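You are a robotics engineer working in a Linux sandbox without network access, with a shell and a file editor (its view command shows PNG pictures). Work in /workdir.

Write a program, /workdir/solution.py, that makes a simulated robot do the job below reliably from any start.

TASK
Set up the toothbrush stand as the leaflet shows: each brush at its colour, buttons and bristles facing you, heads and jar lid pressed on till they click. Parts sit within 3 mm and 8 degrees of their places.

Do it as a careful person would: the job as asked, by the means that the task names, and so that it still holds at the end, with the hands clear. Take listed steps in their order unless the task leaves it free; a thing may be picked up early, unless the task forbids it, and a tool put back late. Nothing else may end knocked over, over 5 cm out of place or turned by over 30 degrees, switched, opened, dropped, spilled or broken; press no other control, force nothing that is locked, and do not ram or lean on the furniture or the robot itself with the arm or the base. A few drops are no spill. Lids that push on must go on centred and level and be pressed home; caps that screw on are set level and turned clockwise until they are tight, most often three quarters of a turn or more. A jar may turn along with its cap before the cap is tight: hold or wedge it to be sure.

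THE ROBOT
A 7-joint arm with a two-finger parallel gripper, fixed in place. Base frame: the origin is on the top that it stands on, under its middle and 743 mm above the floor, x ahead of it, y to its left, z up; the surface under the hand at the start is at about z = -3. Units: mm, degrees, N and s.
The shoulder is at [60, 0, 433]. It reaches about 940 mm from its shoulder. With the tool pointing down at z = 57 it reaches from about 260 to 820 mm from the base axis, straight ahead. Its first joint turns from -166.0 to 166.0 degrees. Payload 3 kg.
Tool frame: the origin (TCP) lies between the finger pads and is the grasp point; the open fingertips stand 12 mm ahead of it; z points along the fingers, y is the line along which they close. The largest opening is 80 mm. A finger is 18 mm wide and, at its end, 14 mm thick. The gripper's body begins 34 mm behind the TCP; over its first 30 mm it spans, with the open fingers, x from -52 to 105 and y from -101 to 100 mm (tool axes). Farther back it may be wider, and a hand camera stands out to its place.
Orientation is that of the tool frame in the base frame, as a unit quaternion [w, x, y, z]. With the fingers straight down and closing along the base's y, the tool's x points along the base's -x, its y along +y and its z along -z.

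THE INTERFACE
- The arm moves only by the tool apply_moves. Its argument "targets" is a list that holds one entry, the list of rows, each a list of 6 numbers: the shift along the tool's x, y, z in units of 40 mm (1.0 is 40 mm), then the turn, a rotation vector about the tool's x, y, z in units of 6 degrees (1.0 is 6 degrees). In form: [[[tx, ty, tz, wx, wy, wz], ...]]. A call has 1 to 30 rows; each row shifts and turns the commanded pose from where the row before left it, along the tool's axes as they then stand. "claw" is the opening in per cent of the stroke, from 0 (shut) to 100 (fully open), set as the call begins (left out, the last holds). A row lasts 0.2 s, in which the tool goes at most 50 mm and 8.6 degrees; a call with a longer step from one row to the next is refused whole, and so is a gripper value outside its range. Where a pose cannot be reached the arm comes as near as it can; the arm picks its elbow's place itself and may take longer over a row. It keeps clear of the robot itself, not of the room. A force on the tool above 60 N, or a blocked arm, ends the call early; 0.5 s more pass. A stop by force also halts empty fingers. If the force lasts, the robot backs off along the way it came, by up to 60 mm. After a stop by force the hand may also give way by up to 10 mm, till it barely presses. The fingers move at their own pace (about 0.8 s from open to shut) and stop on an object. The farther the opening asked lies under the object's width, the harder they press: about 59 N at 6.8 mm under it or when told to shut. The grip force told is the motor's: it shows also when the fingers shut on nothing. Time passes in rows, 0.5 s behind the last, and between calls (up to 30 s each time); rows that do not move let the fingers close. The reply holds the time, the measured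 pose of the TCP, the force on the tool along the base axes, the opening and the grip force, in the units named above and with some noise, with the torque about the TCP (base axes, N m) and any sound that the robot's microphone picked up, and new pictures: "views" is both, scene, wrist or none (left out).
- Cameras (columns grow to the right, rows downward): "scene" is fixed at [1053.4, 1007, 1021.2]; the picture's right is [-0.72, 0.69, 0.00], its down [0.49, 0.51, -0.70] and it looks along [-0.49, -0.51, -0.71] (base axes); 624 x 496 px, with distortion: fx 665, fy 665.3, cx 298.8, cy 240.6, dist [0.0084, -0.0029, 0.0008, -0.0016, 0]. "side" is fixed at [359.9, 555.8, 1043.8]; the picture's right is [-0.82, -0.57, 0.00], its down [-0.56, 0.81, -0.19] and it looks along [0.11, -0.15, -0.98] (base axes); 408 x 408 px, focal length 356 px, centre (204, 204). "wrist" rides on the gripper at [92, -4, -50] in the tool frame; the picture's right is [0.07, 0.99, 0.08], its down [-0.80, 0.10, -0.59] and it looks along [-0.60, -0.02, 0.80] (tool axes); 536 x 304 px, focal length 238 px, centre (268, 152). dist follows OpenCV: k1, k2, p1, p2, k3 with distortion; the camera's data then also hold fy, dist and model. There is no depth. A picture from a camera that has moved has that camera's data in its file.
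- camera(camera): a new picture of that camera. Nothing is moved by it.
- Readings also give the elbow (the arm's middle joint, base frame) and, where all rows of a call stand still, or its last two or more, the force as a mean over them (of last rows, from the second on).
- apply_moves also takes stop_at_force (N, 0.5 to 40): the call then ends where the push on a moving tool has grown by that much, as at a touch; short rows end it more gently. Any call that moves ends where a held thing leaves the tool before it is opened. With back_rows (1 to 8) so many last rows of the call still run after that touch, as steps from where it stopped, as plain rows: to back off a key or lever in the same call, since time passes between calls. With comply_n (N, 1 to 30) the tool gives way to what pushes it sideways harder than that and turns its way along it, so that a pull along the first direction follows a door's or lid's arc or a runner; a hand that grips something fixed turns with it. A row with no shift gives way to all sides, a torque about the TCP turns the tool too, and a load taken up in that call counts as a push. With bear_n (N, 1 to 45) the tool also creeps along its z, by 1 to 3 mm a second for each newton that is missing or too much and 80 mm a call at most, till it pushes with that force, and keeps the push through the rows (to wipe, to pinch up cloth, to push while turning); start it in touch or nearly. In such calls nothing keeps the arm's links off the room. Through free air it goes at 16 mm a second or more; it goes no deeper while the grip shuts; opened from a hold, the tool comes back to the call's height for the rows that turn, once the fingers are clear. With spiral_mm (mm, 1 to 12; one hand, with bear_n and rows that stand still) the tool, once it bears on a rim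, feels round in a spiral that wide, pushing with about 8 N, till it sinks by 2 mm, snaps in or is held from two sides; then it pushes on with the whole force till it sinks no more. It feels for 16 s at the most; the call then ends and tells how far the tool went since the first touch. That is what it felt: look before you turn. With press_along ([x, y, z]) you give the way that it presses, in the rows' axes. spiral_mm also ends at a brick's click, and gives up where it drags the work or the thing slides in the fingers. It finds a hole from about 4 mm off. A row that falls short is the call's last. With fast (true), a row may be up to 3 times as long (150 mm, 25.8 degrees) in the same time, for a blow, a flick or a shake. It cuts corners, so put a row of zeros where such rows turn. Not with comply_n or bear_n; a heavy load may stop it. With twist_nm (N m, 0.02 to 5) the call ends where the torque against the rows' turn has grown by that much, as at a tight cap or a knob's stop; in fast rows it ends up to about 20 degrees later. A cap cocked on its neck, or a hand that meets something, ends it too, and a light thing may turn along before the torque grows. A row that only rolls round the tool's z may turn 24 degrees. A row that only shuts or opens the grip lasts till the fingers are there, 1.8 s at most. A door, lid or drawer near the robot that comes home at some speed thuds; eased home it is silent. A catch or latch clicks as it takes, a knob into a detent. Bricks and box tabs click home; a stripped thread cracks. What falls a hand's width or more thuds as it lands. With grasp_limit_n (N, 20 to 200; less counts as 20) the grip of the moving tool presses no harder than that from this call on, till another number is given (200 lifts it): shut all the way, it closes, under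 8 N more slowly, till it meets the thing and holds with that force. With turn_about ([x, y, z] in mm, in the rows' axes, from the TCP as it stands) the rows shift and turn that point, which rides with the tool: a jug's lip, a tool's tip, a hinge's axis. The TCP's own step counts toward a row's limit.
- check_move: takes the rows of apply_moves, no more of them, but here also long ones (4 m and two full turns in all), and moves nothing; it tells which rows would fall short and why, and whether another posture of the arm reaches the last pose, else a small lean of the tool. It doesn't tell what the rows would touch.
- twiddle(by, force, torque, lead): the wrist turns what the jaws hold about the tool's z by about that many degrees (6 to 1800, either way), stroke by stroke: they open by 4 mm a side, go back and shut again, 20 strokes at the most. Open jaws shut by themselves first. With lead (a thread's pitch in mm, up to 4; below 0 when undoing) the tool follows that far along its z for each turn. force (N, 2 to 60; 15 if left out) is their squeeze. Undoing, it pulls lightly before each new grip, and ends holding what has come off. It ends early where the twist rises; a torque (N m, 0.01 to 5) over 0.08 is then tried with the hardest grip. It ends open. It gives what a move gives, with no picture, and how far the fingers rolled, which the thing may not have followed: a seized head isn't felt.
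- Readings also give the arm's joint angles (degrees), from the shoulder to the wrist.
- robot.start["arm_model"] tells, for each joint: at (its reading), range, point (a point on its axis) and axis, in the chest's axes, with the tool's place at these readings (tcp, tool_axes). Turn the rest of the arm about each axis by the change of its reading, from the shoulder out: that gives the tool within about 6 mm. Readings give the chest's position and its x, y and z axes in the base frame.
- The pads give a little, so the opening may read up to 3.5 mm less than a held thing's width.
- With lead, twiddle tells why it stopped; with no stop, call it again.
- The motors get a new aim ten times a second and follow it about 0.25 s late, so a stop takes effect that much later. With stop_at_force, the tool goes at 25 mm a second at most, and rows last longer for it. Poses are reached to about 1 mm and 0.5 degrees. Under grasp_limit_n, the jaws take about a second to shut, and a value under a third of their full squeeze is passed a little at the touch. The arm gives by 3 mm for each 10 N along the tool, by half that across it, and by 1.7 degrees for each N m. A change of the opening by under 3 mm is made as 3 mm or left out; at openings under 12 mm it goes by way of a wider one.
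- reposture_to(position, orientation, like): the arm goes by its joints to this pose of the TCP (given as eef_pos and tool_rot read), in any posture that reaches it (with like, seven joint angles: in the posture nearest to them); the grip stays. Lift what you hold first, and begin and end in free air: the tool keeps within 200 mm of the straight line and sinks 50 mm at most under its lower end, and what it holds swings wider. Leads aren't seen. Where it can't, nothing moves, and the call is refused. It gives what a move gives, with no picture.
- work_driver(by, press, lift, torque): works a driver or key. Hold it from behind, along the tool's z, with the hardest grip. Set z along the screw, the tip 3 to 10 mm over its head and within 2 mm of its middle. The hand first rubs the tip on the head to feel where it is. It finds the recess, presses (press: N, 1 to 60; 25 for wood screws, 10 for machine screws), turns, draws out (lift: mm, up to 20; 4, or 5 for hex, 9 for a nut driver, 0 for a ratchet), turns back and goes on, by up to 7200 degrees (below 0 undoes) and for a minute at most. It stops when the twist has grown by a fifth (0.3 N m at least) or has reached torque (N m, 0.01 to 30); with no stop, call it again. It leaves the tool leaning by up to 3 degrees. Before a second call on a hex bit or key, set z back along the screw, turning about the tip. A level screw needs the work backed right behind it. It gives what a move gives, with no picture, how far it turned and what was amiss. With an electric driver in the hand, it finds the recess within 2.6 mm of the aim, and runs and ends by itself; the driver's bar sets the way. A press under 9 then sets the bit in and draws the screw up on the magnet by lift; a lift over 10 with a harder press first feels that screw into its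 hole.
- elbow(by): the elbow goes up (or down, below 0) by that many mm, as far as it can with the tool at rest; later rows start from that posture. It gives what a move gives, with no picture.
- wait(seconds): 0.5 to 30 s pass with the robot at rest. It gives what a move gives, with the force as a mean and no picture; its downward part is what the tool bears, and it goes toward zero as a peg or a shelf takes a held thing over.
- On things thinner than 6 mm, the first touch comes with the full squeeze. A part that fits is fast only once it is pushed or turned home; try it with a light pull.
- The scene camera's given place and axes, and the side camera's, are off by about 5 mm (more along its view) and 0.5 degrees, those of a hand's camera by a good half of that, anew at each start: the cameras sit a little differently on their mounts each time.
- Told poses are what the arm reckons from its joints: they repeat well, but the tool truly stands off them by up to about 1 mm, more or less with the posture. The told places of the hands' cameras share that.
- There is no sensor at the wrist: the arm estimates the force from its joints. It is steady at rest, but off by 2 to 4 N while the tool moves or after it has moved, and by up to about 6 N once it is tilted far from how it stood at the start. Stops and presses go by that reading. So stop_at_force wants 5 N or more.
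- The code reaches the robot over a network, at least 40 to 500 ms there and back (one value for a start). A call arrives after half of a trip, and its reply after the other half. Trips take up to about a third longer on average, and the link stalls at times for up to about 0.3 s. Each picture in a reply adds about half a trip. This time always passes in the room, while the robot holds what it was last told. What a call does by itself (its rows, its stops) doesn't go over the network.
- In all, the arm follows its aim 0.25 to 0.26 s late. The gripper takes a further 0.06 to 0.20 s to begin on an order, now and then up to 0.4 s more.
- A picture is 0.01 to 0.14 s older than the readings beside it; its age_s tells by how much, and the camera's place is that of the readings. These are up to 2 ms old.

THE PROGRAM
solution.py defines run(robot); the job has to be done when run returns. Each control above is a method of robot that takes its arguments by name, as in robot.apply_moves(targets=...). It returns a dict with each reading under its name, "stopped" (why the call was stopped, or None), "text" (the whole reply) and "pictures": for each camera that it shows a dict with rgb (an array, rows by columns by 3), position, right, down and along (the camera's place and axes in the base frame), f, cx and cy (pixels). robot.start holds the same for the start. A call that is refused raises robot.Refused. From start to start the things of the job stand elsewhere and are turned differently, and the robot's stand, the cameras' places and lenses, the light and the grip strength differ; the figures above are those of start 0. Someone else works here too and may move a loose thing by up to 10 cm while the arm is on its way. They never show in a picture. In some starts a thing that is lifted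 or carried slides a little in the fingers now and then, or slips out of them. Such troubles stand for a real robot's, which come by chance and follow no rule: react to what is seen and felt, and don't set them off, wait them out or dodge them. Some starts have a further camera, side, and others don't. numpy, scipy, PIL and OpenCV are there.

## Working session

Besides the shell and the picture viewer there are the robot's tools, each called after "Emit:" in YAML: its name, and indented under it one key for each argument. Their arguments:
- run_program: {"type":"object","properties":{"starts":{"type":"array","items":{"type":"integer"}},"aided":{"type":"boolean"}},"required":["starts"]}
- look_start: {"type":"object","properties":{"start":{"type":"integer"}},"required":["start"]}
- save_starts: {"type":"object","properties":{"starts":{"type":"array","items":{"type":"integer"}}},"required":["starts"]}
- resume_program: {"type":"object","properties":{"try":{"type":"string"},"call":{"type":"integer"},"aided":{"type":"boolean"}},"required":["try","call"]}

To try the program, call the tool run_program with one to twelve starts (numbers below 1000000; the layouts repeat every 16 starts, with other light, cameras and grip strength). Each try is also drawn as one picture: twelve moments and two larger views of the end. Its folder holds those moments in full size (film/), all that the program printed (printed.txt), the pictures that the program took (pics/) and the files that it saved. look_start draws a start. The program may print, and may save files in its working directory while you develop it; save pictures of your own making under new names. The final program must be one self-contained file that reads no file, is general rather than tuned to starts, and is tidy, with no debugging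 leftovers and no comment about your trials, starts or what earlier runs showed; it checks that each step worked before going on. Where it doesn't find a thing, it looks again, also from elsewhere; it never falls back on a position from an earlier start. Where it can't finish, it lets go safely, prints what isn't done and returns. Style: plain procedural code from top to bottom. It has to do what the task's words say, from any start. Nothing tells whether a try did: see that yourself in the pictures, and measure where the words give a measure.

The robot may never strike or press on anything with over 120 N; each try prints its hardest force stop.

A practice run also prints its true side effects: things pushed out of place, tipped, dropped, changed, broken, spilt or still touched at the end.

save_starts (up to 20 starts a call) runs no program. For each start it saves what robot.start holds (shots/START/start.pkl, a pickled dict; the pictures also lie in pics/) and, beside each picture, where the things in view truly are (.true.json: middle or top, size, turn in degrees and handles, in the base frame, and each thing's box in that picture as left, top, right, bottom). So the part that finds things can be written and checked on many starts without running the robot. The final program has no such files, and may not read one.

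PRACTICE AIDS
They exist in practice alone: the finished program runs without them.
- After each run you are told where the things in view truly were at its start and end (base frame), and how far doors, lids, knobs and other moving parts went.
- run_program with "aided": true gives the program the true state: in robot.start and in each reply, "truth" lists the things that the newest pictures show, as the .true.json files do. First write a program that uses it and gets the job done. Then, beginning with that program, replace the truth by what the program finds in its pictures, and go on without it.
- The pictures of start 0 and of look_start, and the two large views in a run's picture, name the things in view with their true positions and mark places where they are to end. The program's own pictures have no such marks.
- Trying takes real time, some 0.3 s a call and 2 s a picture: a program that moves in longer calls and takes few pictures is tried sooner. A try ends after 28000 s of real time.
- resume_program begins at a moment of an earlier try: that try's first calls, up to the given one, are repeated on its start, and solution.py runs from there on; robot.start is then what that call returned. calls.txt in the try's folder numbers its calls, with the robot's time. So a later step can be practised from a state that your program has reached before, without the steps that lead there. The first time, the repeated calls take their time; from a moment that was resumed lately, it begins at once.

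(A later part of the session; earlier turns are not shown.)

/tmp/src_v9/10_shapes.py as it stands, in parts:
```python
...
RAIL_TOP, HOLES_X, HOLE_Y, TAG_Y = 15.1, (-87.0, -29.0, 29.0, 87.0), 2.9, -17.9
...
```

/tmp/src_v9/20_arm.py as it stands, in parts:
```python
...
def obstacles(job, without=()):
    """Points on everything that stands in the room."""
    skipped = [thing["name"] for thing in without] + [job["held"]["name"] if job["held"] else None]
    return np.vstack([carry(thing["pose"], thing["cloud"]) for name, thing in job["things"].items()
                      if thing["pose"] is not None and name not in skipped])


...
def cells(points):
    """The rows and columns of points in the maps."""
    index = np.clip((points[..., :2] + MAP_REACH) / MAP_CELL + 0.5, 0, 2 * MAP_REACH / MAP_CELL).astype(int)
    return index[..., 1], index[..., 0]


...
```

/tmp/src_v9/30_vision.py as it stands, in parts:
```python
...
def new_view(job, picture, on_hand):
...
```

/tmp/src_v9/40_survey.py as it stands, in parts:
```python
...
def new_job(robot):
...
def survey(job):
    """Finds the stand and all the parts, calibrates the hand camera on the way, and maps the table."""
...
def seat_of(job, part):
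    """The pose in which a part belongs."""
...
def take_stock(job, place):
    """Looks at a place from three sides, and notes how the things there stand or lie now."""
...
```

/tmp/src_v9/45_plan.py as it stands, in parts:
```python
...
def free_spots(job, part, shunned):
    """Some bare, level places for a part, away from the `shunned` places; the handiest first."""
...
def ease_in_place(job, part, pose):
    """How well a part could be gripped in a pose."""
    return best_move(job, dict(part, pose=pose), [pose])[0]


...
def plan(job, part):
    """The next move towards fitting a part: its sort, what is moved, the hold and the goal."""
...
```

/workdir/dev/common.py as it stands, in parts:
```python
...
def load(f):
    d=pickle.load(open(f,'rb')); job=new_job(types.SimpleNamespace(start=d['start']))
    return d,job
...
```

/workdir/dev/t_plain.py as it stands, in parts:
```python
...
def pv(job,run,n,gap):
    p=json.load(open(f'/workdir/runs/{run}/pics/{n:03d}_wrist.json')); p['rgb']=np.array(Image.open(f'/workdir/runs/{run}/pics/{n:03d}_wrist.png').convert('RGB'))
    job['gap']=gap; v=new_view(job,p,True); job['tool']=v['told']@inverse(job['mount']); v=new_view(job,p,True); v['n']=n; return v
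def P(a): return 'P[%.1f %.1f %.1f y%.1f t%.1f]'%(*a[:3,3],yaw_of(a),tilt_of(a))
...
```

Emit:
run_program:
  starts: [124,125,126,127,128,129,130,131,132,133,134,135]

```text
start 124: the program ran to its end; ended at 926 s after 349 calls; force stops 0; side effects: none; picture: runs/042_start124/film.png
truly, at the start (base frame, mm): toothbrush stand middle [482.0, 161.0, 17.0], turned 118.0 degrees; white brush rail middle [392.0, 479.0, 16.0], turned 51.0 degrees; red toothbrush handle middle [650.0, -92.0, 75.0], turned 11.0 degrees; red toothbrush head middle [699.0, -80.0, 44.0], turned 121.0 degrees; yellow toothbrush handle middle [678.0, -138.0, 75.0], turned -83.0 degrees; yellow toothbrush head middle [647.0, 51.0, 44.0], turned 128.0 degrees; green toothbrush handle middle [592.0, 1.0, 75.0], turned 137.0 degrees; green toothbrush head middle [733.0, -93.0, 44.0], turned 133.0 degrees; blue toothbrush handle middle [605.0, -70.0, 75.0], turned 42.0 degrees; blue toothbrush head middle [670.0, 3.0, 44.0], turned 142.0 degrees; teal rinsing cup middle [244.0, 518.0, 43.0], turned 176.0 degrees; pink toothpaste tube middle [302.0, 465.0, 61.0], turned -174.0 degrees; orange sand timer middle [312.0, 573.0, 42.0], turned -82.0 degrees; white floss pick jar middle [353.0, 549.0, 28.0], turned 67.0 degrees; bamboo jar lid middle [384.0, 619.0, 16.0], turned -149.0 degrees; toothbrush board middle [659.0, -54.0, 9.0], turned 122.0 degrees
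truly, at the end (base frame, mm): toothbrush stand middle [482.0, 162.0, 17.0], turned 118.0 degrees; white brush rail middle [451.0, 145.0, 23.0], turned 118.0 degrees; red toothbrush handle middle [489.0, 69.0, 83.0], turned 117.0 degrees; red toothbrush head middle [491.0, 70.0, 169.0], turned 116.0 degrees; yellow toothbrush handle middle [462.0, 118.0, 83.0], turned 118.0 degrees; yellow toothbrush head middle [464.0, 119.0, 169.0], turned 118.0 degrees; green toothbrush handle middle [436.0, 169.0, 83.0], turned 117.0 degrees; green toothbrush head middle [438.0, 170.0, 169.0], turned 119.0 degrees; blue toothbrush handle middle [409.0, 219.0, 83.0], turned 119.0 degrees; blue toothbrush head middle [411.0, 220.0, 169.0], turned 116.0 degrees; teal rinsing cup middle [551.0, 97.0, 51.0], turned 135.0 degrees; pink toothpaste tube middle [520.0, 156.0, 68.0], turned -62.0 degrees; orange sand timer middle [495.0, 203.0, 49.0], turned -32.0 degrees; white floss pick jar middle [467.0, 255.0, 35.0], turned 105.0 degrees; bamboo jar lid middle [467.0, 255.0, 57.0], turned -170.0 degrees; brush stand leaflet middle [213.0, 169.0, 131.0], turned 127.0 degrees
Setback: the cup is not where it was
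The stand is set up.

start 125: the program ran to its end; ended at 789 s after 346 calls; force stops 0; side effects: none; picture: runs/042_start125/film.png
truly, at the start (base frame, mm): toothbrush stand middle [491.0, 290.0, 13.0], turned 103.0 degrees; white brush rail middle [302.0, 506.0, 10.0], turned -83.0 degrees; red toothbrush handle middle [837.0, 132.0, 72.0], turned -98.0 degrees; red toothbrush head middle [724.0, 274.0, 40.0], turned 174.0 degrees; yellow toothbrush handle middle [744.0, 193.0, 72.0], turned 35.0 degrees; yellow toothbrush head middle [766.0, 235.0, 40.0], turned 140.0 degrees; green toothbrush handle middle [790.0, 163.0, 72.0], turned -20.0 degrees; green toothbrush head middle [810.0, 222.0, 40.0], turned 159.0 degrees; blue toothbrush handle middle [697.0, 224.0, 72.0], turned -22.0 degrees; blue toothbrush head middle [882.0, 204.0, 40.0], turned 168.0 degrees; teal rinsing cup middle [182.0, 446.0, 39.0], turned -125.0 degrees; pink toothpaste tube middle [250.0, 457.0, 57.0], turned -12.0 degrees; orange sand timer middle [144.0, 485.0, 37.0], turned -50.0 degrees; white floss pick jar middle [209.0, 524.0, 23.0], turned -65.0 degrees; bamboo jar lid middle [166.0, 590.0, 10.0], turned -169.0 degrees; blue whale t-shirt middle [624.0, -313.0, 24.0], its own corners (two of the hem, then the upper outer ends) [[630.0, -280.0, 2.0], [611.0, -298.0, -5.0], [520.0, -320.0, -6.0], [724.0, -340.0, -5.0]], the middle of its top edge [616.0, -359.0, -5.0], 21% lying open
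truly, at the end (base frame, mm): toothbrush stand middle [491.0, 290.0, 13.0], turned 103.0 degrees; white brush rail middle [457.0, 283.0, 18.0], turned 103.0 degrees; red toothbrush handle middle [473.0, 197.0, 79.0], turned 107.0 degrees; red toothbrush head middle [475.0, 197.0, 168.0], turned 104.0 degrees; yellow toothbrush handle middle [461.0, 254.0, 79.0], turned 103.0 degrees; yellow toothbrush head middle [463.0, 255.0, 168.0], turned 104.0 degrees; green toothbrush handle middle [448.0, 310.0, 79.0], turned 105.0 degrees; green toothbrush head middle [450.0, 310.0, 168.0], turned 103.0 degrees; blue toothbrush handle middle [435.0, 367.0, 79.0], turned 103.0 degrees; blue toothbrush head middle [437.0, 368.0, 168.0], turned 105.0 degrees; teal rinsing cup middle [542.0, 208.0, 47.0], turned -153.0 degrees; pink toothpaste tube middle [527.0, 275.0, 65.0], turned -76.0 degrees; orange sand timer middle [515.0, 327.0, 45.0], turned -30.0 degrees; white floss pick jar middle [501.0, 387.0, 31.0], turned -102.0 degrees; bamboo jar lid middle [501.0, 387.0, 53.0], turned -170.0 degrees; brush stand leaflet middle [366.0, 74.0, 126.0], turned 144.0 degrees
Setback: the blue handle slipped out of the fingers
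The stand is set up.

start 126: the program ran to its end; ended at 792 s after 352 calls; force stops 0; side effects: none; picture: runs/042_start126/film.png
truly, at the start (base frame, mm): toothbrush stand middle [472.0, 322.0, 13.0], turned 168.0 degrees; white brush rail middle [268.0, 405.0, 12.0], turned 69.0 degrees; red toothbrush handle middle [731.0, 256.0, 71.0], turned -29.0 degrees; red toothbrush head middle [776.0, 310.0, 39.0], turned 162.0 degrees; yellow toothbrush handle middle [839.0, 238.0, 71.0], turned 115.0 degrees; yellow toothbrush head middle [714.0, 330.0, 39.0], turned 152.0 degrees; green toothbrush handle middle [678.0, 265.0, 71.0], turned 122.0 degrees; green toothbrush head middle [752.0, 332.0, 39.0], turned 176.0 degrees; blue toothbrush handle middle [785.0, 247.0, 71.0], turned 166.0 degrees; blue toothbrush head middle [851.0, 319.0, 39.0], turned 177.0 degrees; teal rinsing cup middle [113.0, 420.0, 40.0], turned -2.0 degrees; pink toothpaste tube middle [200.0, 412.0, 57.0], turned 167.0 degrees; orange sand timer middle [153.0, 502.0, 38.0], turned 73.0 degrees; white floss pick jar middle [216.0, 467.0, 24.0], turned 164.0 degrees; bamboo jar lid middle [194.0, 524.0, 12.0], turned 38.0 degrees; brush stand leaflet middle [402.0, 73.0, 127.0], turned 162.0 degrees
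truly, at the end (base frame, mm): toothbrush stand middle [472.0, 323.0, 13.0], turned 168.0 degrees; white brush rail middle [466.0, 289.0, 19.0], turned 168.0 degrees; red toothbrush handle middle [549.0, 270.0, 78.0], turned 170.0 degrees; red toothbrush head middle [549.0, 272.0, 164.0], turned 168.0 degrees; yellow toothbrush handle middle [492.0, 280.0, 78.0], turned 167.0 degrees; yellow toothbrush head middle [493.0, 282.0, 164.0], turned 168.0 degrees; green toothbrush handle middle [437.0, 292.0, 78.0], turned 170.0 degrees; green toothbrush head middle [438.0, 294.0, 164.0], turned 168.0 degrees; blue toothbrush handle middle [383.0, 304.0, 78.0], turned 166.0 degrees; blue toothbrush head middle [384.0, 306.0, 164.0], turned 169.0 degrees; teal rinsing cup middle [566.0, 336.0, 46.0], turned 147.0 degrees; pink toothpaste tube middle [501.0, 348.0, 64.0], turned 168.0 degrees; orange sand timer middle [449.0, 359.0, 45.0], turned 111.0 degrees; white floss pick jar middle [392.0, 371.0, 31.0], turned 112.0 degrees; bamboo jar lid middle [392.0, 371.0, 53.0], turned 67.0 degrees; rinsing things board middle [199.0, 439.0, 0.0], turned 162.0 degrees
The stand is set up.

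start 127: the program ran to its end; ended at 1796 s after 706 calls; force stops 0; side effects: none; picture: runs/042_start127/film.png
truly, at the start (base frame, mm): toothbrush stand middle [458.0, 236.0, 15.0], turned -180.0 degrees; white brush rail middle [225.0, 338.0, 12.0], turned 108.0 degrees; red toothbrush handle middle [734.0, 238.0, 76.0], turned 35.0 degrees; red toothbrush head middle [843.0, 273.0, 43.0], turned 123.0 degrees; yellow toothbrush handle middle [681.0, 262.0, 76.0], turned 128.0 degrees; yellow toothbrush head middle [777.0, 298.0, 43.0], turned 157.0 degrees; green toothbrush handle middle [787.0, 214.0, 76.0], turned 48.0 degrees; green toothbrush head middle [876.0, 248.0, 43.0], turned 169.0 degrees; blue toothbrush handle middle [839.0, 191.0, 76.0], turned -42.0 degrees; blue toothbrush head middle [701.0, 333.0, 43.0], turned 161.0 degrees; teal rinsing cup middle [102.0, 294.0, 42.0], turned 20.0 degrees; pink toothpaste tube middle [171.0, 274.0, 60.0], turned 15.0 degrees; orange sand timer middle [79.0, 345.0, 40.0], turned -140.0 degrees; white floss pick jar middle [154.0, 355.0, 25.0], turned -8.0 degrees; bamboo jar lid middle [131.0, 427.0, 12.0], turned 119.0 degrees; rinsing things board middle [167.0, 336.0, 0.0], turned -174.0 degrees
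truly, at the end (base frame, mm): toothbrush stand middle [458.0, 236.0, 15.0], turned -180.0 degrees; white brush rail middle [458.0, 199.0, 21.0], turned -180.0 degrees; red toothbrush handle middle [625.0, 360.0, 7.0], turned 6.0 degrees; red toothbrush head middle [843.0, 273.0, 43.0], turned 123.0 degrees; yellow toothbrush handle middle [487.0, 196.0, 84.0], turned -178.0 degrees; yellow toothbrush head middle [777.0, 298.0, 43.0], turned 157.0 degrees; green toothbrush handle middle [429.0, 196.0, 84.0], turned -177.0 degrees; green toothbrush head middle [876.0, 248.0, 43.0], turned 169.0 degrees; blue toothbrush handle middle [368.0, 194.0, 84.0], turned 178.0 degrees; blue toothbrush head middle [701.0, 333.0, 43.0], turned 161.0 degrees; teal rinsing cup middle [102.0, 294.0, 42.0], turned 20.0 degrees; pink toothpaste tube middle [171.0, 274.0, 60.0], turned 15.0 degrees; orange sand timer middle [79.0, 345.0, 40.0], turned -140.0 degrees; white floss pick jar middle [154.0, 355.0, 25.0], turned -8.0 degrees; bamboo jar lid middle [131.0, 427.0, 12.0], turned 119.0 degrees; toothbrush board middle [772.0, 254.0, 6.0], turned 156.0 degrees
Setback: the red handle slipped out of the fingers
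Setback: the red handle slipped out of the fingers
Setback: the red handle slipped out of the fingers
Not fitted: red handle, red head, yellow head, green head, blue head, cup, tube, timer, jar, lid

start 128: the program ran to its end; ended at 869 s after 376 calls; force stops 0; side effects: none; picture: runs/042_start128/film.png
truly, at the start (base frame, mm): toothbrush stand middle [432.0, 279.0, 16.0], turned -154.0 degrees; white brush rail middle [206.0, 361.0, 15.0], turned 107.0 degrees; red toothbrush handle middle [677.0, 336.0, 77.0], turned -39.0 degrees; red toothbrush head middle [741.0, 437.0, 44.0], turned -176.0 degrees; yellow toothbrush handle middle [733.0, 349.0, 77.0], turned -162.0 degrees; yellow toothbrush head middle [629.0, 398.0, 44.0], turned -159.0 degrees; green toothbrush handle middle [621.0, 323.0, 77.0], turned -167.0 degrees; green toothbrush head middle [664.0, 391.0, 44.0], turned 170.0 degrees; blue toothbrush handle middle [789.0, 362.0, 77.0], turned 23.0 degrees; blue toothbrush head middle [721.0, 412.0, 44.0], turned -150.0 degrees; teal rinsing cup middle [62.0, 278.0, 44.0], turned -170.0 degrees; pink toothpaste tube middle [156.0, 282.0, 62.0], turned 40.0 degrees; orange sand timer middle [24.0, 339.0, 42.0], turned -50.0 degrees; white floss pick jar middle [97.0, 353.0, 27.0], turned 113.0 degrees; bamboo jar lid middle [54.0, 435.0, 15.0], turned 66.0 degrees; rinsing things board middle [122.0, 332.0, 2.0], turned -164.0 degrees
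truly, at the end (base frame, mm): toothbrush stand middle [432.0, 279.0, 16.0], turned -153.0 degrees; white brush rail middle [449.0, 246.0, 22.0], turned -153.0 degrees; red toothbrush handle middle [530.0, 283.0, 85.0], turned -153.0 degrees; red toothbrush head middle [529.0, 285.0, 176.0], turned -153.0 degrees; yellow toothbrush handle middle [477.0, 257.0, 85.0], turned -155.0 degrees; yellow toothbrush head middle [476.0, 259.0, 176.0], turned -156.0 degrees; green toothbrush handle middle [424.0, 230.0, 85.0], turned -154.0 degrees; green toothbrush head middle [423.0, 232.0, 176.0], turned -153.0 degrees; blue toothbrush handle middle [371.0, 203.0, 85.0], turned -155.0 degrees; blue toothbrush head middle [369.0, 205.0, 176.0], turned -150.0 degrees; teal rinsing cup middle [502.0, 349.0, 52.0], turned -154.0 degrees; pink toothpaste tube middle [439.0, 319.0, 70.0], turned -154.0 degrees; orange sand timer middle [389.0, 293.0, 50.0], turned 135.0 degrees; white floss pick jar middle [333.0, 266.0, 35.0], turned -70.0 degrees; bamboo jar lid middle [333.0, 266.0, 58.0], turned 82.0 degrees; brush stand leaflet middle [382.0, 46.0, 129.0], turned -171.0 degrees
The stand is set up.

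start 129: the program ran to its end; ended at 777 s after 333 calls; force stops 0; side effects: none; picture: runs/042_start129/film.png
truly, at the start (base frame, mm): toothbrush stand middle [398.0, 458.0, 11.0], turned -163.0 degrees; white brush rail middle [134.0, 428.0, 10.0], turned 83.0 degrees; red toothbrush handle middle [771.0, 418.0, 70.0], turned 87.0 degrees; red toothbrush head middle [649.0, 449.0, 38.0], turned -144.0 degrees; yellow toothbrush handle middle [660.0, 403.0, 70.0], turned 45.0 degrees; yellow toothbrush head middle [744.0, 515.0, 38.0], turned -147.0 degrees; green toothbrush handle middle [602.0, 365.0, 70.0], turned 15.0 degrees; green toothbrush head middle [609.0, 450.0, 38.0], turned -125.0 degrees; blue toothbrush handle middle [715.0, 410.0, 70.0], turned 117.0 degrees; blue toothbrush head middle [694.0, 494.0, 38.0], turned -173.0 degrees; teal rinsing cup middle [3.0, 381.0, 38.0], turned 62.0 degrees; pink toothpaste tube middle [66.0, 375.0, 56.0], turned 131.0 degrees; orange sand timer middle [8.0, 469.0, 36.0], turned -81.0 degrees; white floss pick jar middle [71.0, 468.0, 22.0], turned -12.0 degrees; bamboo jar lid middle [33.0, 525.0, 10.0], turned 71.0 degrees; brush stand leaflet middle [473.0, 136.0, 125.0], turned 174.0 degrees
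truly, at the end (base frame, mm): toothbrush stand middle [398.0, 458.0, 11.0], turned -163.0 degrees; white brush rail middle [408.0, 424.0, 17.0], turned -163.0 degrees; red toothbrush handle middle [492.0, 447.0, 78.0], turned -163.0 degrees; red toothbrush head middle [491.0, 449.0, 166.0], turned -164.0 degrees; yellow toothbrush handle middle [436.0, 430.0, 78.0], turned -166.0 degrees; yellow toothbrush head middle [435.0, 432.0, 166.0], turned -163.0 degrees; green toothbrush handle middle [382.0, 412.0, 78.0], turned -163.0 degrees; green toothbrush head middle [381.0, 414.0, 166.0], turned -164.0 degrees; blue toothbrush handle middle [326.0, 396.0, 78.0], turned -160.0 degrees; blue toothbrush head middle [325.0, 398.0, 166.0], turned -161.0 degrees; teal rinsing cup middle [476.0, 514.0, 45.0], turned 69.0 degrees; pink toothpaste tube middle [412.0, 496.0, 63.0], turned -163.0 degrees; orange sand timer middle [358.0, 479.0, 44.0], turned -18.0 degrees; white floss pick jar middle [302.0, 462.0, 29.0], turned -165.0 degrees; bamboo jar lid middle [302.0, 462.0, 52.0], turned 118.0 degrees; rinsing things board middle [63.0, 429.0, -3.0], turned 169.0 degrees
The stand is set up.

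start 130: the program ran to its end; ended at 818 s after 400 calls; force stops 0; side effects: none; picture: runs/042_start130/film.png
truly, at the start (base frame, mm): toothbrush stand middle [462.0, 244.0, 16.0], turned 123.0 degrees; white brush rail middle [323.0, 422.0, 14.0], turned 34.0 degrees; red toothbrush handle middle [573.0, -25.0, 76.0], turned -108.0 degrees; red toothbrush head middle [652.0, -47.0, 43.0], turned 106.0 degrees; yellow toothbrush handle middle [605.0, -72.0, 76.0], turned -41.0 degrees; yellow toothbrush head middle [646.0, 21.0, 43.0], turned 110.0 degrees; green toothbrush handle middle [541.0, 23.0, 76.0], turned 95.0 degrees; green toothbrush head middle [689.0, -102.0, 43.0], turned 142.0 degrees; blue toothbrush handle middle [637.0, -119.0, 76.0], turned -17.0 degrees; blue toothbrush head middle [613.0, 82.0, 43.0], turned 105.0 degrees; teal rinsing cup middle [181.0, 497.0, 43.0], turned -37.0 degrees; pink toothpaste tube middle [226.0, 437.0, 62.0], turned 74.0 degrees; orange sand timer middle [273.0, 558.0, 42.0], turned -83.0 degrees; white floss pick jar middle [315.0, 489.0, 27.0], turned 49.0 degrees; bamboo jar lid middle [328.0, 558.0, 14.0], turned 89.0 degrees; brush stand leaflet middle [191.0, 142.0, 129.0], turned 121.0 degrees
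truly, at the end (base frame, mm): toothbrush stand middle [462.0, 244.0, 16.0], turned 123.0 degrees; white brush rail middle [431.0, 225.0, 21.0], turned 123.0 degrees; red toothbrush handle middle [476.0, 148.0, 84.0], turned 125.0 degrees; red toothbrush head middle [478.0, 149.0, 174.0], turned 123.0 degrees; yellow toothbrush handle middle [444.0, 199.0, 84.0], turned 122.0 degrees; yellow toothbrush head middle [446.0, 200.0, 174.0], turned 122.0 degrees; green toothbrush handle middle [413.0, 248.0, 84.0], turned 122.0 degrees; green toothbrush head middle [414.0, 249.0, 174.0], turned 122.0 degrees; blue toothbrush handle middle [380.0, 298.0, 84.0], turned 121.0 degrees; blue toothbrush head middle [382.0, 299.0, 174.0], turned 123.0 degrees; teal rinsing cup middle [539.0, 183.0, 51.0], turned -154.0 degrees; pink toothpaste tube middle [502.0, 242.0, 69.0], turned 125.0 degrees; orange sand timer middle [471.0, 288.0, 49.0], turned -21.0 degrees; white floss pick jar middle [438.0, 340.0, 34.0], turned 102.0 degrees; bamboo jar lid middle [438.0, 340.0, 57.0], turned 63.0 degrees; rinsing things board middle [277.0, 474.0, 1.0], turned 121.0 degrees
The stand is set up.

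start 131: the program ran to its end; ended at 788 s after 353 calls; force stops 0; side effects: none; picture: runs/042_start131/film.png
truly, at the start (base frame, mm): toothbrush stand middle [559.0, 130.0, 11.0], turned 137.0 degrees; white brush rail middle [374.0, 304.0, 10.0], turned 61.0 degrees; red toothbrush handle middle [780.0, -8.0, 70.0], turned 143.0 degrees; red toothbrush head middle [812.0, 50.0, 38.0], turned 81.0 degrees; yellow toothbrush handle middle [745.0, 35.0, 70.0], turned 48.0 degrees; yellow toothbrush head middle [789.0, 70.0, 38.0], turned 142.0 degrees; green toothbrush handle middle [815.0, -51.0, 70.0], turned -105.0 degrees; green toothbrush head middle [862.0, -18.0, 38.0], turned 148.0 degrees; blue toothbrush handle middle [849.0, -93.0, 70.0], turned 153.0 degrees; blue toothbrush head middle [898.0, -31.0, 38.0], turned 166.0 degrees; teal rinsing cup middle [220.0, 354.0, 38.0], turned -44.0 degrees; pink toothpaste tube middle [264.0, 325.0, 55.0], turned -101.0 degrees; orange sand timer middle [245.0, 438.0, 36.0], turned -84.0 degrees; white floss pick jar middle [294.0, 387.0, 22.0], turned 112.0 degrees; bamboo jar lid middle [278.0, 471.0, 10.0], turned 117.0 degrees; brush stand leaflet middle [425.0, -79.0, 125.0], turned 134.0 degrees
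truly, at the end (base frame, mm): toothbrush stand middle [559.0, 130.0, 11.0], turned 137.0 degrees; white brush rail middle [535.0, 104.0, 17.0], turned 137.0 degrees; red toothbrush handle middle [597.0, 43.0, 77.0], turned 137.0 degrees; red toothbrush head middle [598.0, 45.0, 164.0], turned 136.0 degrees; yellow toothbrush handle middle [554.0, 82.0, 77.0], turned 137.0 degrees; yellow toothbrush head middle [555.0, 84.0, 164.0], turned 136.0 degrees; green toothbrush handle middle [513.0, 122.0, 77.0], turned 137.0 degrees; green toothbrush head middle [514.0, 123.0, 164.0], turned 136.0 degrees; blue toothbrush handle middle [472.0, 161.0, 77.0], turned 134.0 degrees; blue toothbrush head middle [473.0, 162.0, 164.0], turned 139.0 degrees; teal rinsing cup middle [647.0, 92.0, 45.0], turned -47.0 degrees; pink toothpaste tube middle [598.0, 136.0, 63.0], turned -42.0 degrees; orange sand timer middle [558.0, 173.0, 44.0], turned 10.0 degrees; white floss pick jar middle [515.0, 214.0, 29.0], turned 159.0 degrees; bamboo jar lid middle [515.0, 214.0, 51.0], turned 154.0 degrees; brush stand leaflet middle [425.0, -79.0, 125.0], turned 134.0 degrees
The stand is set up.

start 132: the program ran to its end; ended at 850 s after 342 calls; force stops 0; side effects: none; picture: runs/042_start132/film.png
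truly, at the start (base frame, mm): toothbrush stand middle [329.0, 354.0, 13.0], turned 134.0 degrees; white brush rail middle [265.0, 626.0, 12.0], turned 61.0 degrees; red toothbrush handle middle [591.0, 89.0, 70.0], turned 124.0 degrees; red toothbrush head middle [686.0, 101.0, 39.0], turned 162.0 degrees; yellow toothbrush handle middle [558.0, 132.0, 70.0], turned 21.0 degrees; yellow toothbrush head middle [619.0, 163.0, 39.0], turned 125.0 degrees; green toothbrush handle middle [624.0, 45.0, 70.0], turned 29.0 degrees; green toothbrush head middle [627.0, 113.0, 39.0], turned 131.0 degrees; blue toothbrush handle middle [525.0, 175.0, 70.0], turned -177.0 degrees; blue toothbrush head middle [589.0, 208.0, 39.0], turned 120.0 degrees; teal rinsing cup middle [109.0, 639.0, 39.0], turned 73.0 degrees; pink toothpaste tube middle [194.0, 604.0, 57.0], turned -146.0 degrees; orange sand timer middle [144.0, 705.0, 38.0], turned -34.0 degrees; white floss pick jar middle [221.0, 701.0, 24.0], turned 173.0 degrees; bamboo jar lid middle [177.0, 752.0, 12.0], turned 141.0 degrees; blue whale t-shirt middle [221.0, -246.0, 24.0], its own corners (two of the hem, then the upper outer ends) [[240.0, -218.0, 2.0], [215.0, -228.0, -5.0], [123.0, -210.0, -5.0], [301.0, -311.0, -5.0]], the middle of its top edge [195.0, -285.0, -5.0], 21% lying open
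truly, at the end (base frame, mm): toothbrush stand middle [329.0, 354.0, 13.0], turned 134.0 degrees; white brush rail middle [304.0, 331.0, 18.0], turned 134.0 degrees; red toothbrush handle middle [361.0, 267.0, 78.0], turned 133.0 degrees; red toothbrush head middle [362.0, 269.0, 164.0], turned 135.0 degrees; yellow toothbrush handle middle [321.0, 309.0, 78.0], turned 134.0 degrees; yellow toothbrush head middle [323.0, 310.0, 164.0], turned 134.0 degrees; green toothbrush handle middle [282.0, 350.0, 78.0], turned 132.0 degrees; green toothbrush head middle [283.0, 351.0, 164.0], turned 135.0 degrees; blue toothbrush handle middle [243.0, 389.0, 78.0], turned 135.0 degrees; blue toothbrush head middle [244.0, 390.0, 164.0], turned 134.0 degrees; teal rinsing cup middle [413.0, 313.0, 46.0], turned -42.0 degrees; pink toothpaste tube middle [367.0, 360.0, 63.0], turned -45.0 degrees; orange sand timer middle [330.0, 397.0, 45.0], turned 56.0 degrees; white floss pick jar middle [289.0, 439.0, 30.0], turned -83.0 degrees; bamboo jar lid middle [289.0, 439.0, 52.0], turned -23.0 degrees; brush stand leaflet middle [140.0, 194.0, 126.0], turned 128.0 degrees
The stand is set up.

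start 133: the program ran to its end; ended at 871 s after 360 calls; force stops 0; side effects: none; picture: runs/042_start133/film.png
truly, at the start (base frame, mm): toothbrush stand middle [361.0, 321.0, 12.0], turned 152.0 degrees; white brush rail middle [154.0, 547.0, 11.0], turned 26.0 degrees; red toothbrush handle middle [645.0, 93.0, 72.0], turned -78.0 degrees; red toothbrush head middle [667.0, 160.0, 39.0], turned -179.0 degrees; yellow toothbrush handle middle [502.0, 182.0, 72.0], turned 177.0 degrees; yellow toothbrush head middle [618.0, 183.0, 39.0], turned 156.0 degrees; green toothbrush handle middle [597.0, 123.0, 72.0], turned -32.0 degrees; green toothbrush head middle [590.0, 229.0, 39.0], turned 149.0 degrees; blue toothbrush handle middle [550.0, 152.0, 72.0], turned -116.0 degrees; blue toothbrush head middle [529.0, 228.0, 39.0], turned 136.0 degrees; teal rinsing cup middle [60.0, 646.0, 39.0], turned -109.0 degrees; pink toothpaste tube middle [90.0, 579.0, 57.0], turned 154.0 degrees; orange sand timer middle [120.0, 696.0, 38.0], turned -168.0 degrees; white floss pick jar middle [139.0, 617.0, 23.0], turned 111.0 degrees; bamboo jar lid middle [158.0, 735.0, 11.0], turned -165.0 degrees; toothbrush board middle [589.0, 162.0, 4.0], turned 148.0 degrees
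truly, at the end (base frame, mm): toothbrush stand middle [361.0, 321.0, 12.0], turned 152.0 degrees; white brush rail middle [344.0, 289.0, 18.0], turned 152.0 degrees; red toothbrush handle middle [419.0, 247.0, 79.0], turned 152.0 degrees; red toothbrush head middle [420.0, 249.0, 168.0], turned 153.0 degrees; yellow toothbrush handle middle [368.0, 273.0, 79.0], turned 151.0 degrees; yellow toothbrush head middle [369.0, 275.0, 168.0], turned 152.0 degrees; green toothbrush handle middle [318.0, 301.0, 79.0], turned 152.0 degrees; green toothbrush head middle [319.0, 303.0, 168.0], turned 151.0 degrees; blue toothbrush handle middle [266.0, 327.0, 79.0], turned 154.0 degrees; blue toothbrush head middle [267.0, 329.0, 168.0], turned 152.0 degrees; teal rinsing cup middle [457.0, 307.0, 47.0], turned 174.0 degrees; pink toothpaste tube middle [396.0, 338.0, 64.0], turned 152.0 degrees; orange sand timer middle [349.0, 364.0, 45.0], turned -52.0 degrees; white floss pick jar middle [294.0, 393.0, 31.0], turned -157.0 degrees; bamboo jar lid middle [294.0, 393.0, 53.0], turned -3.0 degrees; brush stand leaflet middle [135.0, 226.0, 126.0], turned 134.0 degrees
Setback: the green handle is turned by 4 degrees
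The stand is set up.

start 134: the program ran to its end; ended at 979 s after 393 calls; force stops 0; side effects: none; picture: runs/042_start134/film.png
truly, at the start (base frame, mm): toothbrush stand middle [443.0, 336.0, 14.0], turned -175.0 degrees; white brush rail middle [177.0, 350.0, 13.0], turned 104.0 degrees; red toothbrush handle middle [630.0, 213.0, 75.0], turned -143.0 degrees; red toothbrush head middle [821.0, 208.0, 42.0], turned 148.0 degrees; yellow toothbrush handle middle [735.0, 169.0, 75.0], turned -22.0 degrees; yellow toothbrush head middle [654.0, 256.0, 42.0], turned -170.0 degrees; green toothbrush handle middle [788.0, 147.0, 75.0], turned 180.0 degrees; green toothbrush head middle [785.0, 228.0, 42.0], turned 162.0 degrees; blue toothbrush handle middle [683.0, 191.0, 75.0], turned 48.0 degrees; blue toothbrush head middle [686.0, 250.0, 42.0], turned 171.0 degrees; teal rinsing cup middle [47.0, 260.0, 42.0], turned -77.0 degrees; pink toothpaste tube middle [143.0, 271.0, 60.0], turned 96.0 degrees; orange sand timer middle [21.0, 311.0, 41.0], turned -47.0 degrees; white floss pick jar middle [77.0, 365.0, 26.0], turned 146.0 degrees; bamboo jar lid middle [32.0, 413.0, 13.0], turned -4.0 degrees; brush stand leaflet middle [437.0, -39.0, 127.0], turned 166.0 degrees
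truly, at the end (base frame, mm): toothbrush stand middle [443.0, 336.0, 14.0], turned -175.0 degrees; white brush rail middle [446.0, 300.0, 20.0], turned -175.0 degrees; red toothbrush handle middle [535.0, 305.0, 83.0], turned -179.0 degrees; red toothbrush head middle [535.0, 307.0, 173.0], turned -175.0 degrees; yellow toothbrush handle middle [477.0, 300.0, 83.0], turned -174.0 degrees; yellow toothbrush head middle [477.0, 302.0, 173.0], turned -177.0 degrees; green toothbrush handle middle [417.0, 294.0, 83.0], turned -177.0 degrees; green toothbrush head middle [417.0, 296.0, 173.0], turned -177.0 degrees; blue toothbrush handle middle [357.0, 289.0, 83.0], turned -176.0 degrees; blue toothbrush head middle [357.0, 291.0, 173.0], turned -175.0 degrees; teal rinsing cup middle [534.0, 376.0, 50.0], turned -112.0 degrees; pink toothpaste tube middle [465.0, 371.0, 68.0], turned -175.0 degrees; orange sand timer middle [409.0, 366.0, 48.0], turned -16.0 degrees; white floss pick jar middle [347.0, 361.0, 33.0], turned -159.0 degrees; bamboo jar lid middle [347.0, 361.0, 56.0], turned -169.0 degrees; rinsing things board middle [115.0, 335.0, 0.0], turned -165.0 degrees
Setback: the arm fell short of its goal
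Setback: the arm fell short of its goal
The stand is set up.

start 135: the program ran to its end; ended at 734 s after 337 calls; force stops 0; side effects: none; picture: runs/042_start135/film.png
truly, at the start (base frame, mm): toothbrush stand middle [466.0, 294.0, 17.0], turned 121.0 degrees; white brush rail middle [267.0, 476.0, 16.0], turned 35.0 degrees; red toothbrush handle middle [568.0, 117.0, 75.0], turned -47.0 degrees; red toothbrush head middle [648.0, 105.0, 43.0], turned 94.0 degrees; yellow toothbrush handle middle [601.0, 74.0, 75.0], turned -69.0 degrees; yellow toothbrush head middle [734.0, 40.0, 43.0], turned 120.0 degrees; green toothbrush handle middle [668.0, -10.0, 75.0], turned 116.0 degrees; green toothbrush head middle [610.0, 151.0, 43.0], turned 123.0 degrees; blue toothbrush handle middle [635.0, 32.0, 75.0], turned -101.0 degrees; blue toothbrush head middle [689.0, 105.0, 43.0], turned 124.0 degrees; teal rinsing cup middle [167.0, 587.0, 43.0], turned -117.0 degrees; pink toothpaste tube middle [202.0, 525.0, 61.0], turned -113.0 degrees; orange sand timer middle [242.0, 628.0, 42.0], turned -166.0 degrees; white floss pick jar middle [251.0, 560.0, 28.0], turned -74.0 degrees; bamboo jar lid middle [289.0, 653.0, 16.0], turned -175.0 degrees; brush stand leaflet middle [319.0, 66.0, 132.0], turned 127.0 degrees
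truly, at the end (base frame, mm): toothbrush stand middle [466.0, 294.0, 17.0], turned 121.0 degrees; white brush rail middle [437.0, 277.0, 23.0], turned 120.0 degrees; red toothbrush handle middle [477.0, 204.0, 82.0], turned 120.0 degrees; red toothbrush head middle [479.0, 205.0, 167.0], turned 120.0 degrees; yellow toothbrush handle middle [449.0, 252.0, 82.0], turned 123.0 degrees; yellow toothbrush head middle [451.0, 253.0, 167.0], turned 120.0 degrees; green toothbrush handle middle [421.0, 300.0, 82.0], turned 119.0 degrees; green toothbrush head middle [423.0, 301.0, 167.0], turned 120.0 degrees; blue toothbrush handle middle [393.0, 347.0, 82.0], turned 121.0 degrees; blue toothbrush head middle [394.0, 348.0, 167.0], turned 120.0 degrees; teal rinsing cup middle [538.0, 234.0, 50.0], turned 143.0 degrees; pink toothpaste tube middle [504.0, 290.0, 68.0], turned -59.0 degrees; orange sand timer middle [478.0, 336.0, 49.0], turned -137.0 degrees; white floss pick jar middle [449.0, 385.0, 35.0], turned -1.0 degrees; bamboo jar lid middle [449.0, 385.0, 57.0], turned -165.0 degrees; brush stand leaflet middle [319.0, 66.0, 132.0], turned 127.0 degrees
The stand is set up.
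```

View /workdir/runs/042_start127/film.png

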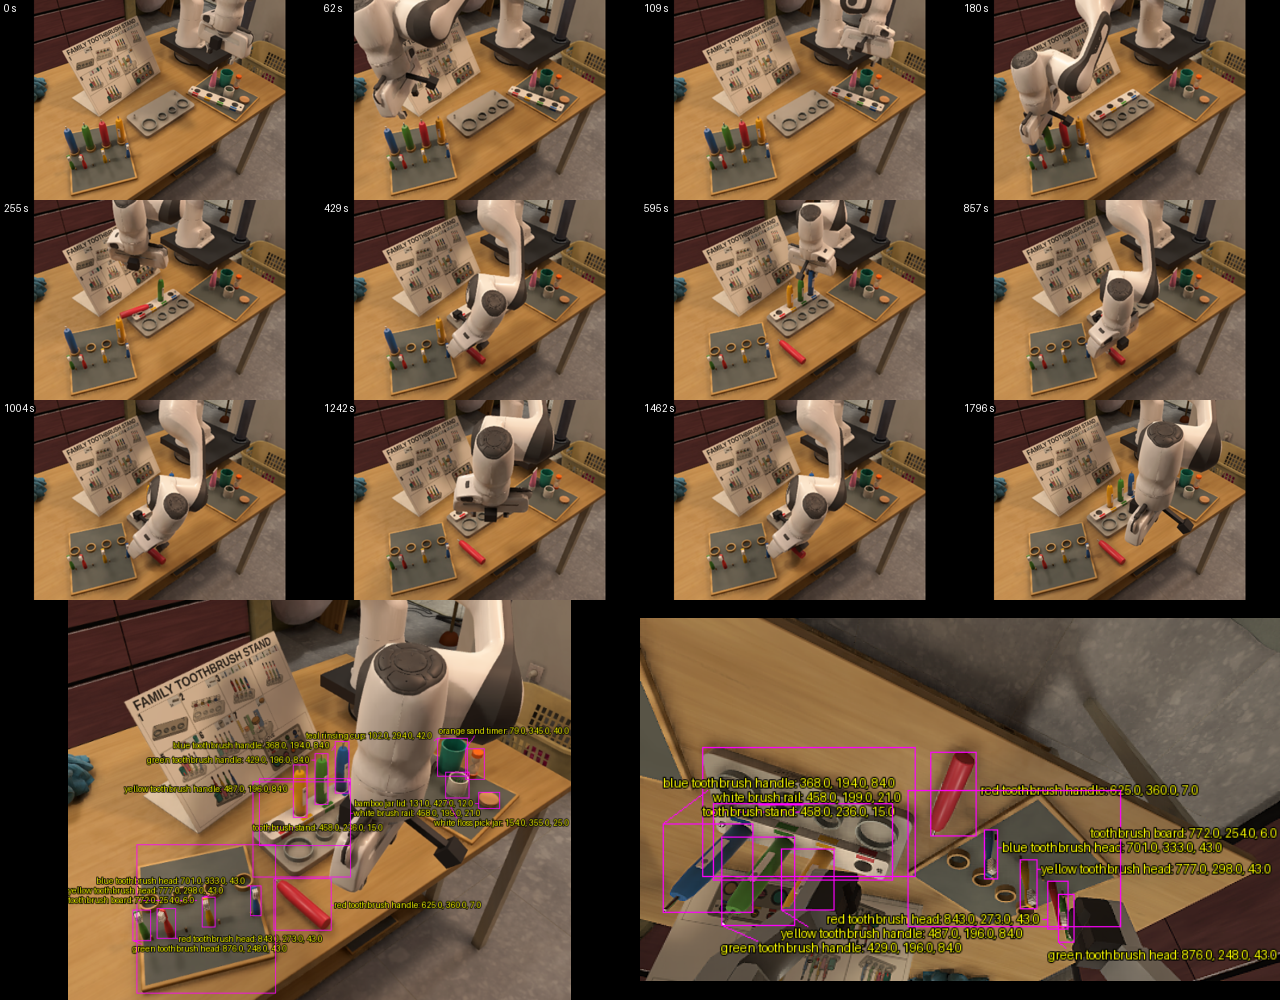

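```bash
cd /workdir && for d in runs/*_start{15,31,47,63,79,95,111,127}; do [ -f $d/printed.txt ] && echo $d $(grep -c . $d/calls.txt) $(grep slipped $d/printed.txt | awk '{print $3,$4}' | tr '\n' ';'); done; ls runs/042_start127/pics/*wrist.png | sed 's/.*\///; s/_wrist.png//' | tr '\n' ' '
```

```text
runs/013_start15 14
runs/014_start15 336
runs/019_start63 266 blue handle;
runs/021_start63 421 cup slipped;cup slipped;jar slipped;
runs/031_start79 357
runs/035_start111 450 red handle;red handle;
runs/042_start127 706 red handle;red handle;red handle;
000 002 005 008 010 013 018 022 026 029 032 035 037 040 046 049 057 068 071 074 077 079 088 098 102 104 118 121 123 125 129 136 147 150 152 156 158 166 176 178 180 182 185 192 200 203 205 209 212 219 230 233 235 244 256 273 276 280 287 294 296 300 303 305 313 322 325 327 330 332 339 347 349 351 353 355 365 367 369 371 374 381 390 393 395 397 400 407 416 420 422 424 426 433 443 446 448 450 452 459 467 469 471 473 475 484 487 489 491 493 500 509 513 515 517 519 526 535 538 540 542 544 551 560 563 566 568 570 577 586 588 590 592 595 602 611 613 615 617 619 626 636 639 641 643 645 652 659 663 665 667 669 676 685 687 689 691 694 701 710 712 714 716 718 725 735 738 740 742 744 751 760 763 765 
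```

```bash
cd /workdir && cat > dev/t_127.py <<'E'
__name__='x'
exec(open('/workdir/dev/t_plain.py').read())
run='042_start127'
start=pickle.load(open('/workdir/shots/127/start.pkl','rb'))
job=new_job(types.SimpleNamespace(start=start))
nums=sorted(int(os.path.basename(f)[:3]) for f in glob.glob(f'/workdir/runs/{run}/pics/*_wrist.png'))[1:]
def look_at(job,*a): return pv(job,run,nums.pop(0),80)
def snap(job,camera='wrist'):
    f=sorted(glob.glob(f'/workdir/runs/{run}/pics/*_scene.json'))[1]
    p=json.load(open(f)); p['rgb']=np.array(Image.open(f[:-4]+'png').convert('RGB')); return new_view(job,p,False)
survey(job); print(nums[:3],job['size'],P(job['things']['stand']['pose']))
job['holes']=dict(zip(('red','yellow','green','blue'),HOLES_X)); job['least_trust']=0.3
for p in job['parts']:
    if p['kind'] in('rail','handle') and p['name']!='red handle': p['pose']=seat_of(job,p); p['placed']=True
h=job['things']['red handle']; h['pose']=None; h['last_place']=np.array([625,360,20.])
nums[:]=[586,588,590]; take_stock(job,h['last_place'])
for p in job['parts']: print(p['name'],p['placed'],P(p['pose']))
pickle.dump(job,open('/tmp/job127.pkl','wb'))
E
echo ok
```

```text
ok
```

Emit:
save_starts:
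  starts: [127]

```text
shots/127: start.pkl, pics/000_scene.true.json, pics/000_wrist.true.json, pics/000_side.true.json
```

```bash
cd /workdir && python dev/t_127.py && cat > /tmp/t127b.py <<'E'
__name__='x'
exec(open('/workdir/dev/t_plain.py').read())
job=pickle.load(open('/tmp/job127.pkl','rb')); h=job['things']['red handle']; run='042_start127'
print(job['things']['leaflet']['shape'],P(job['things']['leaflet']['pose']))
print('spots',len(job['spots'])); S=free_spots(job,h,()); print(np.array(S)[:,:2].tolist(), 'inplace',ease_in_place(job,h,h['pose']))
bm=best_move
def best_move(job,part,goals,touches=None):
    r=bm(job,part,goals,touches); print('  bm',P(part['pose']),len(goals),'%.3f'%r[0],P(r[2]) if r[0] else ''); return r
t=time.time(); sort,m,hold,goal=plan(job,h); print(sort,m['name'],P(hold),P(goal),time.time()-t)
im=np.zeros((601,601,3),np.uint8); im[job['inland']>0]=(60,60,60); im[job['floor']>job['table']+1]=(100,100,100)
im[cells(obstacles(job))]=(255,255,255); im=cv2.resize(im,None,fx=3,fy=3,interpolation=0)
for s in job['spots']: r,c=cells(s); cv2.circle(im,(int(c)*3,int(r)*3),2,(0,200,0),-1)
for s in S: r,c=cells(s); cv2.circle(im,(int(c)*3,int(r)*3),5,(0,0,255),-1)
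cv2.imwrite('/workdir/v/a.png',im[500:1400,750:1800][::-1])
E
python /tmp/t127b.py | tail -70
```

```text
[46, 49, 57] 1.0307468482386275 P[458.7 236.1 -4.8 y-179.7 t0.0]
rail True P[458.9 199.3 12.0 y-179.7 t0.0]
red handle False P[621.8 429.9 10.2 y2.9 t92.2]
yellow handle True P[488.8 196.5 12.0 y-179.7 t0.0]
green handle True P[429.0 196.2 12.0 y-179.7 t0.0]
blue handle True P[369.2 195.9 12.0 y-179.7 t0.0]
red head False P[842.2 270.7 5.6 y122.7 t0.7]
yellow head False P[776.2 296.1 5.8 y156.3 t0.6]
green head False P[875.8 245.3 5.9 y169.8 t0.0]
blue head False P[701.1 330.4 5.3 y162.2 t0.1]
cup False P[102.3 294.5 4.7 y-0.0 t0.0]
tube False P[171.5 274.2 4.8 y14.7 t0.0]
timer False P[79.1 345.3 4.1 y8.1 t0.0]
jar False P[154.9 356.0 4.5 y-0.0 t0.0]
lid False P[132.0 427.9 4.5 y-0.0 t0.0]
[{'levels': array([[  0.  ,   0.2 , 215.8 ,   1.8 ],
       [311.52,   0.2 , 215.8 ,   1.8 ]]), 'at': array([0., 0.]), 'hole': False, 'rims': (0, -1), 'paint': 'own'}] P[469.0 47.6 -4.7 y-170.1 t29.9]
spots 375
[[624.0, 360.0], [552.0, 408.0], [480.0, 408.0], [816.0, 48.0], [888.0, 72.0], [960.0, 312.0], [408.0, 408.0], [672.0, 192.0], [960.0, 144.0], [840.0, -24.0], [840.0, 336.0], [768.0, 360.0]] inplace 0.6748444649190701
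  bm P[621.8 429.9 10.2 y2.9 t92.2] 1 0.675 P[621.8 429.9 10.2 y2.9 t92.2]
  bm P[548.6 196.7 12.0 y-179.7 t0.0] 1 1.000 P[548.6 196.7 12.0 y-179.7 t0.0]
  bm P[621.8 429.9 10.2 y2.9 t92.2] 1 0.675 P[621.8 429.9 10.2 y2.9 t92.2]
  bm P[621.8 429.9 10.2 y2.9 t92.2] 36 0.022 P[552.0 408.0 -4.8 y-150.0 t0.0]
  bm P[621.8 429.9 10.2 y2.9 t92.2] 36 0.022 P[888.0 72.0 -4.8 y30.0 t0.0]
  bm P[621.8 429.9 10.2 y2.9 t92.2] 36 0.022 P[408.0 408.0 -4.8 y-150.0 t0.0]
  bm P[621.8 429.9 10.2 y2.9 t92.2] 36 0.022 P[840.0 336.0 5.3 y60.0 t0.0]
  bm P[621.8 429.9 10.2 y2.9 t92.2] 0 0.000 
  bm P[621.8 429.9 10.2 y2.9 t92.2] 0 0.000 
  bm P[621.8 429.9 10.2 y2.9 t92.2] 12 0.765 P[620.9 430.7 8.6 y2.5 t90.0]
  bm P[620.9 430.7 8.6 y2.5 t90.0] 12 0.034 P[624.0 360.0 -4.8 y-150.0 t0.0]
aside red handle P[-1.1 7.3 69.1 y98.7 t67.5] P[620.9 430.7 8.6 y2.5 t90.0] 8.852927207946777
```

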